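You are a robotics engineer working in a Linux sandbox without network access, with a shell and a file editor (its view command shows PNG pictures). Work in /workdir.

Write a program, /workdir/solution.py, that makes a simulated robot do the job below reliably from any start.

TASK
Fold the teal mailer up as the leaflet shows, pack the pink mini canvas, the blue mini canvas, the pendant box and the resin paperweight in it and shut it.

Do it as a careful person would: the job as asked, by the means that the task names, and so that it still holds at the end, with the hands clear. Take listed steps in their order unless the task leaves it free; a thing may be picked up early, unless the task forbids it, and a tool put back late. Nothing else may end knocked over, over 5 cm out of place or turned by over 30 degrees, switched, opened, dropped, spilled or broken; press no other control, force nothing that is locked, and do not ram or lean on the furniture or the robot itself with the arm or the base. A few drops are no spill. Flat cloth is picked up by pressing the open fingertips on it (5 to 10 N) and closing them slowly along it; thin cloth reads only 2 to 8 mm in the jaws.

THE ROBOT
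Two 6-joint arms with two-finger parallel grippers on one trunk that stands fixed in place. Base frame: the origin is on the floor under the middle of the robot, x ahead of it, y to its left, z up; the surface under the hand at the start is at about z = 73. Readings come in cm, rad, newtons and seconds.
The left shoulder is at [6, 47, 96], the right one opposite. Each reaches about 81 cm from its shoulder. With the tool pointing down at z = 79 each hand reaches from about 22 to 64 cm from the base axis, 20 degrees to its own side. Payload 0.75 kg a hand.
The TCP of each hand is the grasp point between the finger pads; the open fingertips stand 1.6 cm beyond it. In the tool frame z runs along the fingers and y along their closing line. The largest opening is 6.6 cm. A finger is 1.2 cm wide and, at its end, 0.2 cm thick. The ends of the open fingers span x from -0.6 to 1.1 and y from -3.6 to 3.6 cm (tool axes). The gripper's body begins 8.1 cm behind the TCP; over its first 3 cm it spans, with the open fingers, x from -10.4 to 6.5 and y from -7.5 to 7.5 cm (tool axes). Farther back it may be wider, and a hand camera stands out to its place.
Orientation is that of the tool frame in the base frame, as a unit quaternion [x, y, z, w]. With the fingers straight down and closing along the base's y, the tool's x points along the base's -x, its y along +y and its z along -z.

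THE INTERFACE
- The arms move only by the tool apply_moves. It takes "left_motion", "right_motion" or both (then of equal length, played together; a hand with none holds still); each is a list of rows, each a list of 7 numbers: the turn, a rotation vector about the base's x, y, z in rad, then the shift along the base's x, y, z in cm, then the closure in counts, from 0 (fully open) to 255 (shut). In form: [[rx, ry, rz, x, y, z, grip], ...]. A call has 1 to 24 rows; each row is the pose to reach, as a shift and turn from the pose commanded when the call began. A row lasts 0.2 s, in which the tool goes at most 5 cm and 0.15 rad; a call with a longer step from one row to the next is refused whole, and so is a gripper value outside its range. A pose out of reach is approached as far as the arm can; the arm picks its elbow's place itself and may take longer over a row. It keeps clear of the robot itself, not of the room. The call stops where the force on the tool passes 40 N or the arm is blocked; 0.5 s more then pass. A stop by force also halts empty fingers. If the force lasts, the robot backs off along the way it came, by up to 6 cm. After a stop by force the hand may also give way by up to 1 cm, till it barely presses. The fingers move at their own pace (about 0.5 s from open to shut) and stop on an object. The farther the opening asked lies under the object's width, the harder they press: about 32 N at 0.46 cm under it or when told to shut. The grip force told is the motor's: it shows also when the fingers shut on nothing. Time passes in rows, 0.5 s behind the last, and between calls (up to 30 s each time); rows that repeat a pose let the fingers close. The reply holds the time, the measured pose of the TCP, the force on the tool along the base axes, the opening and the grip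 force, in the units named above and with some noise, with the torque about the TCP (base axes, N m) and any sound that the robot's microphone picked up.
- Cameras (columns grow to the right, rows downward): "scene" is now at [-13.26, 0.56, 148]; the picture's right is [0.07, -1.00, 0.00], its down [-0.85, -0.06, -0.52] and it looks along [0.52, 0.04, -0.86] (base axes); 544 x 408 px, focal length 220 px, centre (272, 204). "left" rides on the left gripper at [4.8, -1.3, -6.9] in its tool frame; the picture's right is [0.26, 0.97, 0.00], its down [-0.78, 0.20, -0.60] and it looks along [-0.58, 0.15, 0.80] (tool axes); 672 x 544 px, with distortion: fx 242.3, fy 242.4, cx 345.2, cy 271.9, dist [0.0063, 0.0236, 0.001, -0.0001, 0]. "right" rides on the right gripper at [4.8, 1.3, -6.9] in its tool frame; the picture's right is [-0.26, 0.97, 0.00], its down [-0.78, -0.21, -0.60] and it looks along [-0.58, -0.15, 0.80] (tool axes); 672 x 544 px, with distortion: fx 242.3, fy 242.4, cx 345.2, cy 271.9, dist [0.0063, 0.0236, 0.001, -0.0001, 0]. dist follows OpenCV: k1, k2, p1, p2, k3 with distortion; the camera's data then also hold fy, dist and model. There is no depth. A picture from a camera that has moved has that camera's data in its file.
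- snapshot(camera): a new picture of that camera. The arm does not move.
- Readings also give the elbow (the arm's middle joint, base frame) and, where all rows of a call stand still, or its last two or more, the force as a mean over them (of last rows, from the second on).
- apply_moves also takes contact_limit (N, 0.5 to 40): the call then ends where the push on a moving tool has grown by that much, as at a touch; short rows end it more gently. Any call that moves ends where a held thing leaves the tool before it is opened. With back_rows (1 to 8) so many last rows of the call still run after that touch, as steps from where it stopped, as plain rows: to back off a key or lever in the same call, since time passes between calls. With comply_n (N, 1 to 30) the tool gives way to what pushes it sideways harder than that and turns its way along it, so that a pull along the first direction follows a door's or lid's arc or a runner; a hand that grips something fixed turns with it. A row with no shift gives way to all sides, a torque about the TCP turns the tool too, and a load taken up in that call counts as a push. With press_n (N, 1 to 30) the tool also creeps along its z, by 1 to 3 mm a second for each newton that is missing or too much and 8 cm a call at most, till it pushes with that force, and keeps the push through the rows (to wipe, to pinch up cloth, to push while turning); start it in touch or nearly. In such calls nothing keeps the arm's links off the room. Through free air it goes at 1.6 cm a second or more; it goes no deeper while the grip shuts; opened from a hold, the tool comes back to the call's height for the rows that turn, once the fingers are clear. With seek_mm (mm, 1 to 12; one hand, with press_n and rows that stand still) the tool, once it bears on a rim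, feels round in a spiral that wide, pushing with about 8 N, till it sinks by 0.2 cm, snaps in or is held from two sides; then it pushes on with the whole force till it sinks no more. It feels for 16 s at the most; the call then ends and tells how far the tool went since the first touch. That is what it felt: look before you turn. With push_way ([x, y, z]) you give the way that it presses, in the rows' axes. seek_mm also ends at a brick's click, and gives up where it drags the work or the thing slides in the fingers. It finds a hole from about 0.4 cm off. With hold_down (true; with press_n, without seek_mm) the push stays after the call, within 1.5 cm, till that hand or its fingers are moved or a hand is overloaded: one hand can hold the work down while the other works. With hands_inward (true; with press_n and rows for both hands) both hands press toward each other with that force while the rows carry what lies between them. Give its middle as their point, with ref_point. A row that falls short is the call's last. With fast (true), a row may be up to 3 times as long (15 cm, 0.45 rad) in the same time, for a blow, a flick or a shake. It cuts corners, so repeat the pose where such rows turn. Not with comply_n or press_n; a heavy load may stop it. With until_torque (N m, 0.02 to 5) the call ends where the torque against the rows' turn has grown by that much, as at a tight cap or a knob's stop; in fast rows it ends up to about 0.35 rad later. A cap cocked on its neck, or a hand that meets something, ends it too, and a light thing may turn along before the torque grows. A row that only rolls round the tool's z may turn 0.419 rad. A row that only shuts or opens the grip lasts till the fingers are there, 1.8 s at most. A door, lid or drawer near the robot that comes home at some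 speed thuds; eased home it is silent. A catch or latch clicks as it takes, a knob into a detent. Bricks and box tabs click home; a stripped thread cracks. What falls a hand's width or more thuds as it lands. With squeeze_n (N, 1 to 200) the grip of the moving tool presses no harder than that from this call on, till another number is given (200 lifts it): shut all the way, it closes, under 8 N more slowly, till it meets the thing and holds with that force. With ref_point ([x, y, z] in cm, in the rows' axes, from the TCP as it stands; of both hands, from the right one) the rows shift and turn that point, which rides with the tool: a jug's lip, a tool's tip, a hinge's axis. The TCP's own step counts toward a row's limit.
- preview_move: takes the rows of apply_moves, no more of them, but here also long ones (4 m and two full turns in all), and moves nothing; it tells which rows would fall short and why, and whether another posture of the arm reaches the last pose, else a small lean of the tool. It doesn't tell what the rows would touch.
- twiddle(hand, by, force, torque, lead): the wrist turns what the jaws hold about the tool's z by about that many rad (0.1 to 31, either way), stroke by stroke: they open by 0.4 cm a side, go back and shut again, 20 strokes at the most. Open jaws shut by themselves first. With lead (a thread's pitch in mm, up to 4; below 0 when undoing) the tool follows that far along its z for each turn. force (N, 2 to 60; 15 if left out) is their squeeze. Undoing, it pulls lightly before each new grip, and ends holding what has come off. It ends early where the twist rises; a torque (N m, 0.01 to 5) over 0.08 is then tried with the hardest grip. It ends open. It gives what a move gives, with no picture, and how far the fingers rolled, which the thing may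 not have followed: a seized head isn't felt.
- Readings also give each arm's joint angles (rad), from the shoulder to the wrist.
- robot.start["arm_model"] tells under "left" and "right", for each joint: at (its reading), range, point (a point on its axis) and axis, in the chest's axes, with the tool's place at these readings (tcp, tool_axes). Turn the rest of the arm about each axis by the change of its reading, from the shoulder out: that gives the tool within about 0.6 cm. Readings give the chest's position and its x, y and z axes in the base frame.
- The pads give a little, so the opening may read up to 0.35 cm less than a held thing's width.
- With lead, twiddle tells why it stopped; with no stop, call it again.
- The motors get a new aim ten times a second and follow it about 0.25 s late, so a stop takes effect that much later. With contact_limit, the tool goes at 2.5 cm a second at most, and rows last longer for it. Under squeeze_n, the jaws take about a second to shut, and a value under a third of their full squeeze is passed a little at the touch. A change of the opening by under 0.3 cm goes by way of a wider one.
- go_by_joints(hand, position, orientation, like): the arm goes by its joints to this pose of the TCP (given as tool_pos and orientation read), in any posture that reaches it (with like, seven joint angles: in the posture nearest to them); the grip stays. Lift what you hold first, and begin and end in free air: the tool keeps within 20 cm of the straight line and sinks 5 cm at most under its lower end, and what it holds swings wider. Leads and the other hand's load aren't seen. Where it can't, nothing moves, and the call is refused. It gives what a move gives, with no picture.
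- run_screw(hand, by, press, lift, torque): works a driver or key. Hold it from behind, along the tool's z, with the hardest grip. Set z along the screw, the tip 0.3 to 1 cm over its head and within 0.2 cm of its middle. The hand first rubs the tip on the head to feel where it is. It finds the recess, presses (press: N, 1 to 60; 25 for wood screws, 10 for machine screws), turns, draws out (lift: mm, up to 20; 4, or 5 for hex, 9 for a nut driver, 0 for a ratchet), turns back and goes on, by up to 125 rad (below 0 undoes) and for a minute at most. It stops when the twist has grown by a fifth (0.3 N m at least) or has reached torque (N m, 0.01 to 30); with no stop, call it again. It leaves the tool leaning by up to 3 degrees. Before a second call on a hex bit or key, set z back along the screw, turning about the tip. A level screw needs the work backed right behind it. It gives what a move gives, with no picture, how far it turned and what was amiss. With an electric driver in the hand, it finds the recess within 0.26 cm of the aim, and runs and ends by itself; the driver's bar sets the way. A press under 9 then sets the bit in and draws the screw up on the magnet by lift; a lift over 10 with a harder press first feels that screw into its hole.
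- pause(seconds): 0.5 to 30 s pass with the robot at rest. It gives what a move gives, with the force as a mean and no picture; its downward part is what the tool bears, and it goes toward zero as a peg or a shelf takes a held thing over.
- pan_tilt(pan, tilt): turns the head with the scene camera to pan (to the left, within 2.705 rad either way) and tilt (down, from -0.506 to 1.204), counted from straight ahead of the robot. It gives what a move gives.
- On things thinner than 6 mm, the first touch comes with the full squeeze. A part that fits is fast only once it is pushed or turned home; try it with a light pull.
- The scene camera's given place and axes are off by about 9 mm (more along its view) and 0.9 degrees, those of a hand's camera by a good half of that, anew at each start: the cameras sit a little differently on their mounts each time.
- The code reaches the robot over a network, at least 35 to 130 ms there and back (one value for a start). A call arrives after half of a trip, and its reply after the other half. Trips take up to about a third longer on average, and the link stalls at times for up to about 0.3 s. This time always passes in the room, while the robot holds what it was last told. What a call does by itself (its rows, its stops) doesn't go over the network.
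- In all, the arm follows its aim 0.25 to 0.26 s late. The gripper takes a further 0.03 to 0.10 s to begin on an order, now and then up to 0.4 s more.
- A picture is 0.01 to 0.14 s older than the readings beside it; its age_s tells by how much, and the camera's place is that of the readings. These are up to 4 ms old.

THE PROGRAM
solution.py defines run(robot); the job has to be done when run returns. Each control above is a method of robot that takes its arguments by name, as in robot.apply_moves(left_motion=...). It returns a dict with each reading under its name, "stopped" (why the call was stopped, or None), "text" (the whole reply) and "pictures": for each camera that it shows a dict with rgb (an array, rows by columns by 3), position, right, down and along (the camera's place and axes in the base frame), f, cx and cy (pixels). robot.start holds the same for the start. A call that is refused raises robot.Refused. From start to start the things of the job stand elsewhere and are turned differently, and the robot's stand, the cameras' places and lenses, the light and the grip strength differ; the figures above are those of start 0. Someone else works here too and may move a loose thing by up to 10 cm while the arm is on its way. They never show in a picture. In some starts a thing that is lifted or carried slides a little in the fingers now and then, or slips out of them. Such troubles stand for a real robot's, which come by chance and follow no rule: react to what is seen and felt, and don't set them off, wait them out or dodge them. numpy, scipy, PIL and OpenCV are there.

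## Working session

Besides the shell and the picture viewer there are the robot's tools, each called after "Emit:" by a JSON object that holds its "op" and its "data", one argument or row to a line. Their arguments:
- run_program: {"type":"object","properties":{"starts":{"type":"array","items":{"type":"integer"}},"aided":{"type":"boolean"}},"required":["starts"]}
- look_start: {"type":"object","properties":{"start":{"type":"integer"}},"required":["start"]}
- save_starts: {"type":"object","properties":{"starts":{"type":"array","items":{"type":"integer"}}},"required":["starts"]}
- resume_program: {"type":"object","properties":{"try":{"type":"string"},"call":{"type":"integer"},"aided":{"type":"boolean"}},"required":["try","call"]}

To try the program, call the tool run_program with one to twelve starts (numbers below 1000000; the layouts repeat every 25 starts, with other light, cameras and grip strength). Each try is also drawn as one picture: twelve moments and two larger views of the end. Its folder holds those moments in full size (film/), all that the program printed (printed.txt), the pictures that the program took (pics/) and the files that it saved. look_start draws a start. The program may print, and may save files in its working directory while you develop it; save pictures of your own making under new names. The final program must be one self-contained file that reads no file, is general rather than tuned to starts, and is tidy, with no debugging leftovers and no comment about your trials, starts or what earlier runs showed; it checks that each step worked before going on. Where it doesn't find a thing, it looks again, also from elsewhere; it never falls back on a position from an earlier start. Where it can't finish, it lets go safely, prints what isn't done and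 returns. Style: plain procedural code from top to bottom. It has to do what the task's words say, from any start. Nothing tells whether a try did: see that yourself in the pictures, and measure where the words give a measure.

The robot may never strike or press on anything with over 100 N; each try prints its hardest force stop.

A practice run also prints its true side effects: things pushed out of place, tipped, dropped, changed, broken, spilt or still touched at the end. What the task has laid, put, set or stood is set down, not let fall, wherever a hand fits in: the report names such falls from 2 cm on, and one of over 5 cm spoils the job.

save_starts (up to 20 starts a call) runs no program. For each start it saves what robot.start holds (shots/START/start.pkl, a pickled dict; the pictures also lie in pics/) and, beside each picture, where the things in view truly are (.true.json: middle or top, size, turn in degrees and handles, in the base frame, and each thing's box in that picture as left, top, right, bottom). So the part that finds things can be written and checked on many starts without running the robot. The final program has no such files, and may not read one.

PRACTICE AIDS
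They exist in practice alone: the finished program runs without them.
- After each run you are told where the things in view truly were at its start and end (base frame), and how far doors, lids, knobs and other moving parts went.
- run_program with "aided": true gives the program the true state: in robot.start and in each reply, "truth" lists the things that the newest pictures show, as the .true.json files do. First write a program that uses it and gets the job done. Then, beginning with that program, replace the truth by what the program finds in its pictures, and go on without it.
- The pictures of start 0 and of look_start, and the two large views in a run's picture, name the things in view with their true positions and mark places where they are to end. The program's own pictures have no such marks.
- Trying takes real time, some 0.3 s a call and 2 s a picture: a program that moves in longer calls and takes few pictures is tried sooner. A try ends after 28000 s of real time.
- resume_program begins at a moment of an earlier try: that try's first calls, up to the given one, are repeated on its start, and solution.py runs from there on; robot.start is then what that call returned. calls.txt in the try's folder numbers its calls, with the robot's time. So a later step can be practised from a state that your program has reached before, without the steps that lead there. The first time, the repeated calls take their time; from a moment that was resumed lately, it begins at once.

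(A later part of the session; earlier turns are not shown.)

View /workdir/dev/m.png

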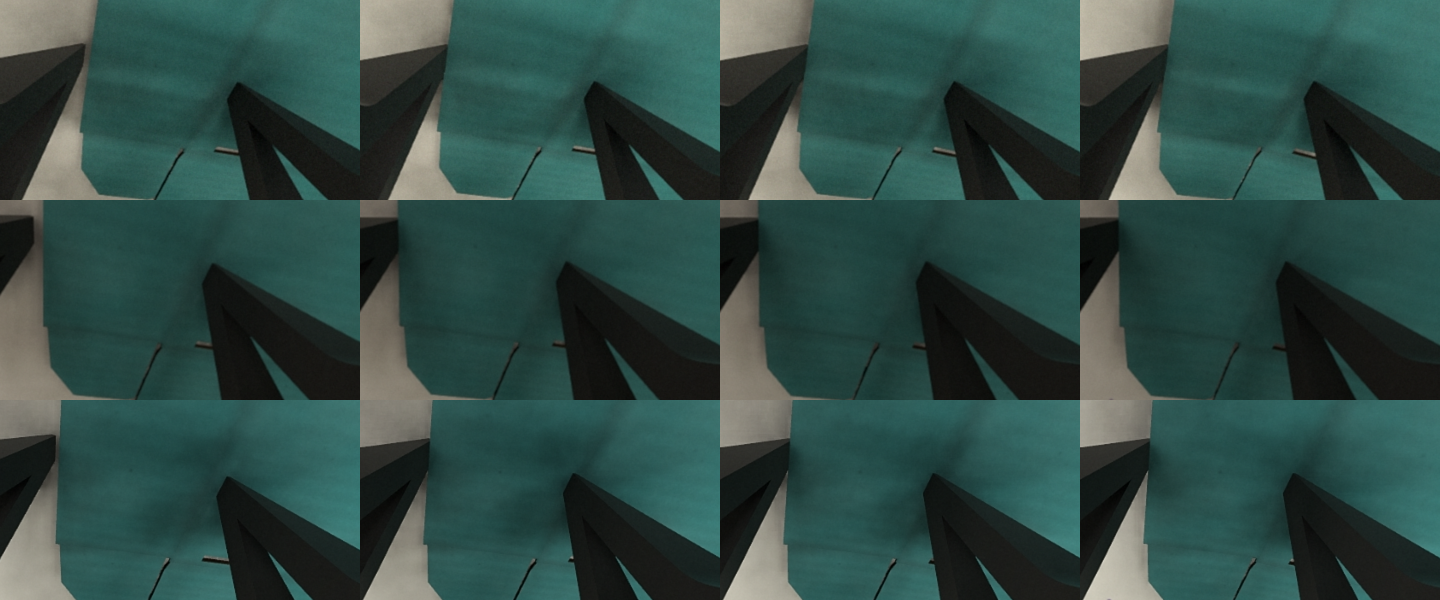

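```bash
cd /workdir; wc -l dev/*.py; cat dev/p_head.py dev/p_model.py
```

```text
   48 dev/dbg.py
   22 dev/e1.py
   30 dev/e10.py
   33 dev/e11.py
   13 dev/e2.py
   29 dev/e3.py
   17 dev/e4.py
   27 dev/e5.py
   50 dev/e6.py
   38 dev/e7.py
   41 dev/e8.py
   48 dev/e9.py
    5 dev/f1.py
   25 dev/f2.py
   13 dev/f3.py
   30 dev/f4.py
   33 dev/f5.py
   13 dev/k1.py
   13 dev/mont.py
   44 dev/p_arm.py
   63 dev/p_finger.py
   32 dev/p_head.py
  104 dev/p_look.py
  232 dev/p_model.py
  127 dev/p_move.py
  270 dev/p_ops.py
   65 dev/p_see.py
   13 dev/parts.py
   11 dev/r1.py
   10 dev/r2.py
   11 dev/summ.py
   14 dev/t1.py
   25 dev/t2.py
   19 dev/t3.py
   12 dev/t4.py
    9 dev/t5.py
    5 dev/t6.py
    8 dev/top.py
   24 dev/u.py
   30 dev/v.py
   53 dev/x0.py
 1709 total
import cv2
import numpy as np
from scipy.spatial.transform import Rotation as Rot

HANDS = ('left', 'right')
UP = np.array([0.0, 0.0, 1.0])
S = {}


def unit(v):
    return np.array(v, float) / np.linalg.norm(v)


def turn_about(axis, degrees):
    return cv2.Rodrigues(unit(axis) * np.radians(degrees))[0]


def frame(along, closing):
    """A tool orientation with the fingers along one direction, closing as nearly as can be along another."""
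    z = unit(along)
    y = unit(closing - z * (np.array(closing) @ z))
    return np.c_[np.cross(y, z), y, z]


def flat_pose(x, y, yaw):
    return pose(turn_about(UP, yaw), [x, y, TABLE])


def yaw_of(T):
    return np.degrees(np.arctan2(T[1, 0], T[0, 0]))


# ---------------------------------------------------------------- the mailer's shape
# Mailer frame: origin under the middle of the floor panel, x along the long side, y toward the lid.
CARD = 0.28
TABLE = 73.0


def mirrored(half):
    return half + [(-x, y) for x, y in reversed(half)]


def make_panels():
    """name -> (parent, point on the crease, axis of the fold, outline in the flat blank)"""
    panels = {
        'floor': (None, None, None, mirrored([(9.82, -5.9), (9.82, 5.9)])),
        'front': ('floor', (0, -5.9), (-1, 0), mirrored([(0.4, -10.62), (0.9, -11.05), (1.08, -11.62), (9.5, -11.62), (9.5, -5.9)])),
        'back': ('floor', (0, 5.9), (1, 0), mirrored([(9.5, 5.9), (9.5, 11.7)])),
        'lid': ('back', (0, 11.7), (1, 0), mirrored([(8.67, 11.7), (8.67, 23.15)])),
        'tuck': ('lid', (0, 23.15), (1, 0), mirrored([(8.2, 23.15), (8.2, 26.1), (7.95, 27.05), (7.25, 27.85), (6.1, 28.25)])),
    }
    ear = [(9.5, 6.15), (14.5, 6.15), (14.88, 6.53), (14.88, 9.8), (12.45, 11.18), (9.5, 11.4)]
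    for s, side in ((-1, 'L'), (1, 'R')):
        for name, parent, x0, outline in (
                ('fear', 'front', 9.5, [(x, -y) for x, y in ear]),
                ('bear', 'back', 9.5, ear),
                ('outer', 'floor', 9.82, [(9.82, -5.9), (15.64, -5.9), (15.64, 5.9), (9.82, 5.9)]),
                ('top', 'outer' + side, 15.64, [(15.64, -5.58), (16.32, -5.58), (16.32, 5.58), (15.64, 5.58)]),
                ('inner', 'top' + side, 16.32, [(16.32, -5.55), (21.75, -5.35), (21.75, 5.35), (16.32, 5.55)]),
                ('wing', 'lid', 8.67, [(8.67, 11.85), (9.8, 12.12), (11.0, 12.9), (12.2, 14.35), (13.55, 16.8), (13.55, 20.7), (8.67, 22.42)])):
            panels[name + side] = (parent, (s * x0, 0), (0, -s), [(s * x, y) for x, y in outline])
    return panels


PANELS = make_panels()
NAMES = list(PANELS)
SLOTS = [[(sx * x, sy * y) for x, y in ((8.89, 1.86), (9.35, 1.86), (9.35, 4.29), (8.89, 4.29))] for sx in (-1, 1) for sy in (-1, 1)]


def make_chart():
    """A raster of the flat blank (20 cells a cm) that holds each panel's number, and points along all panel edges."""
    chart = np.full((900, 960), -1, np.int8)
    rim = []
    for k, name in enumerate(NAMES):
        for hole, outline in enumerate([PANELS[name][3]] + (SLOTS if name == 'floor' else [])):
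            poly = np.array(outline, float)
            cv2.fillPoly(chart, [np.round((poly + (24, 14)) * 320).astype(np.int32)], -1 if hole else k, shift=4)
            ahead = np.roll(poly, -1, 0)
            turn = np.sign(np.sum(poly[:, 0] * ahead[:, 1] - poly[:, 1] * ahead[:, 0])) * (-1 if hole else 1)
            for a, b in zip(poly, ahead):
                length = np.linalg.norm(b - a)
                along = (b - a) / length
                count = int(length / 0.4)
                rim += [(k, *(a + (b - a) * (i + 0.5) / count), *along, turn) for i in range(count)]
    return chart, np.array(rim)


CHART, RIM = make_chart()


def fold(angles):
    """Each panel's turn and shift in the mailer frame, for crease angles in degrees."""
    turns, shifts = {'floor': np.eye(3)}, {'floor': np.array([0, 0, CARD / 2])}
    for name in NAMES[1:]:
        parent, point, axis, _ = PANELS[name]
        turn = cv2.Rodrigues(np.array([*axis, 0.0]) * np.radians(angles.get(name, 0.0)))[0]
        point = np.array([*point, 0.0])
        turns[name] = turns[parent] @ turn
        shifts[name] = shifts[parent] + turns[parent] @ (point - turn @ point)
    return np.array([turns[n] for n in NAMES]), np.array([shifts[n] for n in NAMES])


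def on_panel(angles, name, x, y, up=0.0):
    """Where the blank's point (x, y) lies in the mailer frame."""
    turns, shifts = fold(angles)
    k = NAMES.index(name)
    return turns[k] @ [x, y, up] + shifts[k]


def cast(shape, eye, rays):
    """The panel that each ray meets first (-1 for none)."""
    first, nearest = np.full(len(rays), -1), np.full(len(rays), np.inf)
    for k, (turn, shift) in enumerate(zip(*shape)):
        o, d = (eye - shift) @ turn, rays @ turn
        t = (np.sign(o[2]) * CARD / 2 - o[2]) / np.where(np.abs(d[:, 2]) < 1e-9, 1e-9, d[:, 2])
        col = np.clip((o[0] + t * d[:, 0] + 24) * 20 + 0.5, 0, 959).astype(int)
        row = np.clip((o[1] + t * d[:, 1] + 14) * 20 + 0.5, 0, 899).astype(int)
        hit = (CHART[row, col] == k) & (t > 0) & (t < nearest)
        first[hit], nearest[hit] = k, t[hit]
    return first


# ---------------------------------------------------------------- cameras
# A pose is a 4 x 4 matrix; a camera's columns are the picture's right, its down, its view and its place.
def pose(turn, place):
    T = np.eye(4)
    T[:3, :3], T[:3, 3] = turn, place
    return T


def nudge(v):
    return pose(cv2.Rodrigues(np.array(v[:3], float))[0], v[3:6])


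def camera_of(pic):
    u, _, vt = np.linalg.svd(np.array([pic['right'], pic['down'], pic['along']], float).T)
    return pose(u @ vt, pic['position'])


def distort(pic, x, y):
    k1, k2, p1, p2, k3 = pic.get('dist', (0, 0, 0, 0, 0))
    r = np.minimum(x * x + y * y, 6.0)
    g = 1 + r * (k1 + r * (k2 + r * k3))
    return x * g + 2 * p1 * x * y + p2 * (r + 2 * x * x), y * g + p1 * (r + 2 * y * y) + 2 * p2 * x * y


def project(pic, cam, points):
    c = (np.asarray(points, float) - cam[:3, 3]) @ cam[:3, :3]
    z = np.maximum(c[..., 2], 1e-2)
    x, y = distort(pic, c[..., 0] / z, c[..., 1] / z)
    return np.stack([pic['f'] * x + pic['cx'], pic.get('fy', pic['f']) * y + pic['cy']], -1)


def rays_of(pic, cam, pixels):
    x0, y0 = (pixels[:, 0] - pic['cx']) / pic['f'], (pixels[:, 1] - pic['cy']) / pic.get('fy', pic['f'])
    x0, y0 = np.clip(x0, -2.2, 2.2), np.clip(y0, -2.2, 2.2)
    x, y = x0, y0
    for _ in range(12):
        xd, yd = distort(pic, x, y)
        x, y = x + 0.55 * (x0 - xd), y + 0.55 * (y0 - yd)
    return np.c_[x, y, np.ones_like(x)] @ cam[:3, :3].T


def sample(image, pixels):
    pixels = np.clip(pixels, -1e4, 1e4).astype(np.float32)
    return cv2.remap(image, pixels[..., 0], pixels[..., 1], cv2.INTER_LINEAR, borderMode=cv2.BORDER_REPLICATE)


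def in_picture(pic, pixels, margin):
    h, w = pic['rgb'].shape[:2]
    return (pixels[..., 0] > margin) & (pixels[..., 0] < w - 1 - margin) & (pixels[..., 1] > margin) & (pixels[..., 1] < h - 1 - margin)


def channels(pic):
    """Adds to a picture how teal and how bright each pixel is, with the table's colour taken as white."""
    if 'teal' not in pic:
        rgb = cv2.GaussianBlur(pic['rgb'].astype(np.float32), (0, 0), 0.7)
        flat = rgb[::4, ::4].reshape(-1, 3)
        pale = flat[flat.min(1) > 0.6 * flat.max(1)]
        pale = pale[pale.sum(1) >= np.percentile(pale.sum(1), 75)] if len(pale) > 50 else flat
        pic['white'] = rgb / np.maximum(np.median(pale, 0), 60).astype(np.float32)
        pic['teal'] = (pic['white'][..., 1] + pic['white'][..., 2]) / 2 - pic['white'][..., 0]
        pic['light'] = pic['white'].mean(2)
        pic['is_teal'] = (pic['teal'] > 0.05) & (pic['teal'] > 0.35 * pic['light'])
    return pic


# ---------------------------------------------------------------- fitting the mailer to a picture
def rim_points(shape, eye, rim):
    """Points on the panels' edges, on the face that the eye sees, and the edges' directions."""
    k = rim[:, 0].astype(int)
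    turns, shifts = shape[0][k], shape[1][k]
    face = np.sign(np.einsum('ij,ij->i', eye - shifts, turns[:, :, 2]))
    points = np.einsum('ijk,ik->ij', turns, np.c_[rim[:, 1:3], face * CARD / 2]) + shifts
    return points, np.einsum('ijk,ik->ij', turns[:, :, :2], rim[:, 3:5]), face


def outline_in(pic, cam, angles):
    """The edge points that lie on the mailer's outline in this picture, with their pixels and outward normals."""
    shape = fold(angles)
    points, along, face = rim_points(shape, cam[:3, 3], RIM)
    uv = project(pic, cam, points)
    step = project(pic, cam, points + 0.05 * along) - uv
    scale = np.linalg.norm(step, axis=1) + 1e-9
    normal = np.c_[-step[:, 1], step[:, 0]] / scale[:, None] * (face * RIM[:, 5])[:, None]
    keep = in_picture(pic, uv, 6) & ((points - cam[:3, 3]) @ cam[:3, 2] > 1) & (scale > 0.03)
    for off, want in ((-1.5, RIM[:, 0]), (2.0, -1), (4.0, -1)):
        keep &= cast(shape, cam[:3, 3], rays_of(pic, cam, uv + off * normal)) == want
    return RIM[keep], uv[keep], normal[keep]


def find_edges(pic, uv, normal, reach):
    """Along each normal, the nearest step from teal to something pale. Gives its offset and whether there is one."""
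    offs = np.arange(-reach - 7, reach + 8.0)
    line = uv[:, None] + offs[None, :, None] * normal[:, None]
    teal, light = sample(pic['teal'], line), sample(pic['light'], line)
    inside = sample(pic['is_teal'].astype(np.float32), line) > 0.5
    drop = np.zeros_like(teal)
    drop[:, 1:-1] = teal[:, :-2] - teal[:, 2:]
    mid = np.arange(7, len(offs) - 7)
    pale = np.max([light[:, mid + i] - np.maximum(teal[:, mid + i], 0) for i in (2, 4, 7)], 0)
    good = ((drop[:, mid] >= drop[:, mid - 1]) & (drop[:, mid] > drop[:, mid + 1]) & (drop[:, mid] > 0.2 * teal[:, mid - 3])
            & inside[:, mid - 3] & (teal[:, mid + 3] < 0.45 * teal[:, mid - 3]) & (pale > 0.33) & in_picture(pic, line[:, mid], 3))
    best = mid[np.argmin(np.where(good, np.abs(offs[mid]), 1e3), 1)]
    rows = np.arange(len(uv))
    a, b, c = (drop[rows, best + i] for i in (-1, 0, 1))
    return offs[best] + np.clip(0.5 * (a - c) / np.minimum(a - 2 * b + c, -1e-6), -0.5, 0.5), good.any(1)


def fit_view(pic, cam, angles, loose, slack, reaches=(24, 14, 8, 5, 3, 3)):
    """Moves the camera (given in the mailer frame) and the loose creases till the outline matches the picture.
    loose: crease -> doubt in degrees; slack: 6 doubts of the mailer's pose, in rad and cm.
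    Gives the camera, the angles and how many outline points matched, of how many."""
    channels(pic)
    free = list(loose)
    doubt = np.r_[slack, [loose[n] for n in free]]

    def state(v):
        w = v * doubt
        return nudge(w) @ cam, {**angles, **{n: angles.get(n, 0.0) + d for n, d in zip(free, w[6:])}}

    v, matched, total = np.zeros(len(doubt)), 0, 0
    for reach in reaches:
        rim, uv, normal = outline_in(pic, *state(v))
        if len(rim) < 8:
            return cam, angles, 0, len(rim)
        off, found = find_edges(pic, uv, normal, reach)
        total = len(rim)
        rim, goal, normal = rim[found], (uv + off[:, None] * normal)[found], normal[found]
        if len(rim) < 8:
            return cam, angles, 0, total

        def miss(u):
            c, a = state(u)
            return np.sum((project(pic, c, rim_points(fold(a), c[:3, 3], rim)[0]) - goal) * normal, 1)

        for _ in range(3):
            e = miss(v)
            J = np.array([(miss(v + 1e-3 * d) - e) / 1e-3 for d in np.eye(len(v))]).T
            width = max(0.7, reach / 4)
            w = 0.3 / width ** 2 / (1 + (e / width) ** 2)
            v = v - np.linalg.solve(J.T @ (J * w[:, None]) + np.eye(len(v)), J.T @ (w * e) + v)
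        matched = int(np.sum(np.abs(miss(v)) < 1.3))
    return (*state(v), matched, total)
```

```bash
cd /workdir; cat dev/p_move.py dev/p_look.py
```

```text
# ---------------------------------------------------------------- moving the hands
def counts(opening):
    return int(np.clip(round(255 * (1 - opening / 6.6)), 0, 255))


def note(reply):
    if 'left_tool_pos' in reply:
        S['now'] = reply
    return reply


def read_pose(hand):
    return pose(Rot.from_quat(S['now'][hand + '_orientation']).as_matrix(), S['now'][hand + '_tool_pos'])


def true_pose(hand):
    """The reading, corrected by what the hand's camera has shown."""
    T = read_pose(hand)
    return pose(T[:3, :3] @ S['twist'][hand], T[:3, 3] + S['shift'][hand])


def joints(hand):
    return np.array(S['now'][hand + '_joint angles'])[JOINTS]


def as_read(hand, T):
    """What the readings say when the tool truly is at T."""
    return pose(T[:3, :3] @ S['twist'][hand].T, T[:3, 3] - S['shift'][hand])


def between(T, goal, step, turn):
    g = gap(goal, T)
    n = int(max(np.linalg.norm(g[3:]) / step, np.linalg.norm(g[:3]) / turn)) + 1
    return [pose(cv2.Rodrigues(g[:3] * i / n)[0] @ T[:3, :3], T[:3, 3] + g[3:] * i / n) for i in range(1, n + 1)]


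def rebase(hand):
    """Takes the hand's present miss as an error to be made up, not as a load."""
    S['aim'][hand] = inverse(S['chain'][hand], read_pose(hand), joints(hand))[0]


def commands_through(hand, way, step, turn, led):
    """The poses to command, a row apart, for a way of (pose, grip) points. Each joint may be led by its dead band."""
    chain, q, lead, band = S['chain'][hand], S['aim'][hand], S['lead'][hand], S['band'][hand]
    T = forward(chain, q)[0]
    last = forward(chain, q + lead)[0]
    out = [(last, S['grip'][hand])]
    for goal, grip in way:
        S['grip'][hand] = S['grip'][hand] if grip is None else grip
        for T in between(T, as_read(hand, goal), step, turn):
            ahead = inverse(chain, T, q)[0]
            q, lead = ahead, np.clip(lead + 12 * led * (ahead - q), -band, band)
            out += [(C, S['grip'][hand]) for C in between(out[-1][0], forward(chain, q + lead)[0], 4.8, 0.145)]
    S['aim'][hand], S['lead'][hand] = q, lead
    return out


def play(ways, step=3.5, turn=0.125, touching=False, led=True, **options):
    """Takes one or both hands through their ways. A hand that is touching keeps its aim, so it presses but does not wind up."""
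    plans = {hand: commands_through(hand, way, step, turn, led) for hand, way in ways.items()}
    count = max(len(plan) for plan in plans.values())
    plans = {hand: plan + plan[-1:] * (count - len(plan)) for hand, plan in plans.items()}
    for i in range(0, count - 1, 24):
        motions = {hand + '_motion': [[*map(float, gap(C, plan[i][0])), grip] for C, grip in plan[i + 1:i + 25]] for hand, plan in plans.items()}
        reply = note(S['robot'].apply_moves(**motions, **options))
        if reply['stopped']:
            break
    for hand in plans:
        if reply['stopped']:
            S['lead'][hand] = np.zeros(6)
        if reply['stopped'] or not touching:
            rebase(hand)
    return not reply['stopped']


def move(hand, *goals, grip=None, **options):
    return play({hand: [(goal, grip) for goal in goals]}, **options)


def aim_of(hand):
    T = forward(S['chain'][hand], S['aim'][hand])[0]
    return pose(T[:3, :3] @ S['twist'][hand], T[:3, 3] + S['shift'][hand])


def settle(hand, goal, near=0.2, tries=2):
    """Corrects the hand's pose in free air till it is near the goal."""
    for _ in range(tries):
        g = gap(goal, true_pose(hand))
        if np.linalg.norm(g[3:]) < near and np.linalg.norm(g[:3]) < 0.12 * near:
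            break
        move(hand, goal)
    return np.linalg.norm(gap(goal, true_pose(hand))[3:])


def shifted(T, by):
    return pose(T[:3, :3], T[:3, 3] + by)


def tip_of(finger=0, opening=6.6):
    """A fingertip in the tool frame: finger is -1 or 1 for one of them, 0 for the middle between them."""
    return np.array([0.36, finger * opening / 2, 1.64])


def at(point, turn, tip):
    """The tool's pose that puts the tip at a point, both point and turn being given in the mailer frame."""
    return S['mailer'] @ pose(turn, np.array(point, float) - turn @ tip)


def where(hand, tip):
    """The tip's place in the mailer frame."""
    return (np.linalg.inv(S['mailer']) @ true_pose(hand) @ [*tip, 1])[:3]


def snapshot(camera):
    return note(S['robot'].snapshot(camera=camera))['pictures'][camera]


def begin(robot):
    S.update(robot=robot, now=robot.start, grip={h: 0 for h in HANDS}, twist={h: np.eye(3) for h in HANDS},
             shift={h: np.zeros(3) for h in HANDS}, angles={}, mount={})
    S['chain'] = {h: arm_chain(robot.start['arm_model'][h], np.array(robot.start['chest position'])) for h in HANDS}
    S.update(aim={}, lead={h: np.zeros(6) for h in HANDS}, band={h: np.radians([0.15, 1.15, 0.4, 0.2, 0.35, 0.15]) for h in HANDS})
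    for hand in HANDS:
        rebase(hand)
        S['mount'][hand] = fit_mount(robot.start['pictures'][hand], nominal_mount(hand), robot.start[hand + '_grip_width'])[0]




# ---------------------------------------------------------------- getting about
PARK = {'left': pose(frame(-UP, [0, 1, 0]), [31, 62, 104]), 'right': pose(frame(-UP, [0, 1, 0]), [30, -45, 103])}


def sine(degrees):
    return np.sin(np.radians(degrees))


def cosine(degrees):
    return np.cos(np.radians(degrees))


def wrap(degrees):
    return (degrees + 180) % 360 - 180


def posture(hand, T):
    """Joint angles for a pose, with the elbow up, and by how many cm they miss it."""
    chain, goal = S['chain'][hand], as_read(hand, T)
    wrist = goal[:3, 3] - 20 * goal[:3, 2] - chain['points'][0]
    seed = np.array([-np.arctan2(wrist[1], wrist[0]), 0.2, 1.5, 0, 1.4, 0])
    fits = [inverse(chain, goal, seed + [0, 0, 0, 0, 0, roll]) for roll in (0, -2, 2)]
    return min(fits, key=lambda f: f[1] + 0.05 * abs(f[0][3]))


def strain(hand, poses):
    """How badly the arm would miss a way through these poses; the wrist's roll counts a little."""
    q, worst = posture(hand, poses[0])
    T = as_read(hand, poses[0])
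    for goal in poses:
        for T in between(T, as_read(hand, goal), 8, 0.3):
            q, miss = inverse(S['chain'][hand], T, q)
            worst = max(worst, miss + 0.03 * abs(q[5]) + 0.3 * max(0, abs(q[5]) - 2.85))
    return worst


def raised(T, height):
    return shifted(T, UP * max(0, height - T[2, 3]))


def travel(hand, goal, height, grip=None):
    """Goes up to a height, across by the joints, and down to the goal."""
    up, over = raised(aim_of(hand), height), raised(goal, height)
    chain = S['chain'][hand]
    start, end = inverse(chain, as_read(hand, up), S['aim'][hand])[0], posture(hand, over)[0]
    count = int(np.abs(end - start).max() / 0.11) + 1
    way = [forward(chain, start + (end - start) * i / count)[0] for i in range(1, count + 1)]
    way = [raised(pose(T[:3, :3] @ S['twist'][hand], T[:3, 3] + S['shift'][hand]), height - 1) for T in way]
    return play({hand: [(up, None)] + [(T, grip) for T in way + [goal]]}, step=4.5, turn=0.14)


def park(hand):
    if np.linalg.norm(true_pose(hand)[:3, 3] - PARK[hand][:3, 3]) > 4:
        travel(hand, PARK[hand], 102)


# ---------------------------------------------------------------- keeping track of the mailer
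def look(hand, loose=None, wide=1, mailer_moves=True):
    """Takes a picture with a hand's camera and corrects the creases, the hand's lean and height, and the mailer's pose
    (or, if that is known, all of the hand's pose). Tells whether the mailer was recognised."""
    pic = snapshot(hand)
    guess = np.linalg.inv(S['mailer']) @ true_pose(hand) @ S['mount'][hand]
    cam, angles, matched, total = fit_hand_view(pic, guess, S['angles'], loose or {}, wide)
    S['fit'] = pic, cam, angles, matched, total
    if matched < max(25, 0.35 * total):
        return False
    S['angles'] = angles
    seen, read = cam @ np.linalg.inv(S['mount'][hand]), read_pose(hand)
    if mailer_moves:
        lean = np.cross(seen[2, :3], true_pose(hand)[2, :3])
        S['twist'][hand] = S['twist'][hand] @ cv2.Rodrigues(lean)[0]
        S['shift'][hand] = UP * (TABLE + seen[2, 3] - read[2, 3])
        S['mailer'] = level(true_pose(hand) @ np.linalg.inv(seen))
    else:
        T = S['mailer'] @ seen
        S['twist'][hand], S['shift'][hand] = read[:3, :3].T @ T[:3, :3], T[:3, 3] - read[:3, 3]
    return True


def overview(height=17):
    """A pose from which the left hand's camera sees the mailer."""
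    x, y = S['mailer'][:2, 3]
    return pose(frame(-UP, [0, 1, 0]), [np.clip(x - 5, 30, 48), max(y, 5), TABLE + height])


def find_mailer(loose=None):
    """Finds the mailer afresh: roughly with the head's camera, then with the left hand's."""
    for pan, tilt in ((0.45, 0.95), (0.1, 1.0), (0.75, 0.9)):
        park('left')
        note(S['robot'].pan_tilt(pan=pan, tilt=tilt))
        T = mailer_in_scene(snapshot('scene'), S['angles'])
        if T is None:
            continue
        S['mailer'] = T
        travel('left', overview(27 if S['angles'].get('back', 0) > 20 else 17), 100, grip=0)
        if look('left', loose, 3):
            error = wrap(yaw_of(T) - yaw_of(S['mailer']))
            if abs(error) < 8:
                turn = true_pose('left')[:3, :3]
                S['twist']['left'] = S['twist']['left'] @ turn.T @ turn_about(UP, error) @ turn
                return look('left', loose)
    return False
```

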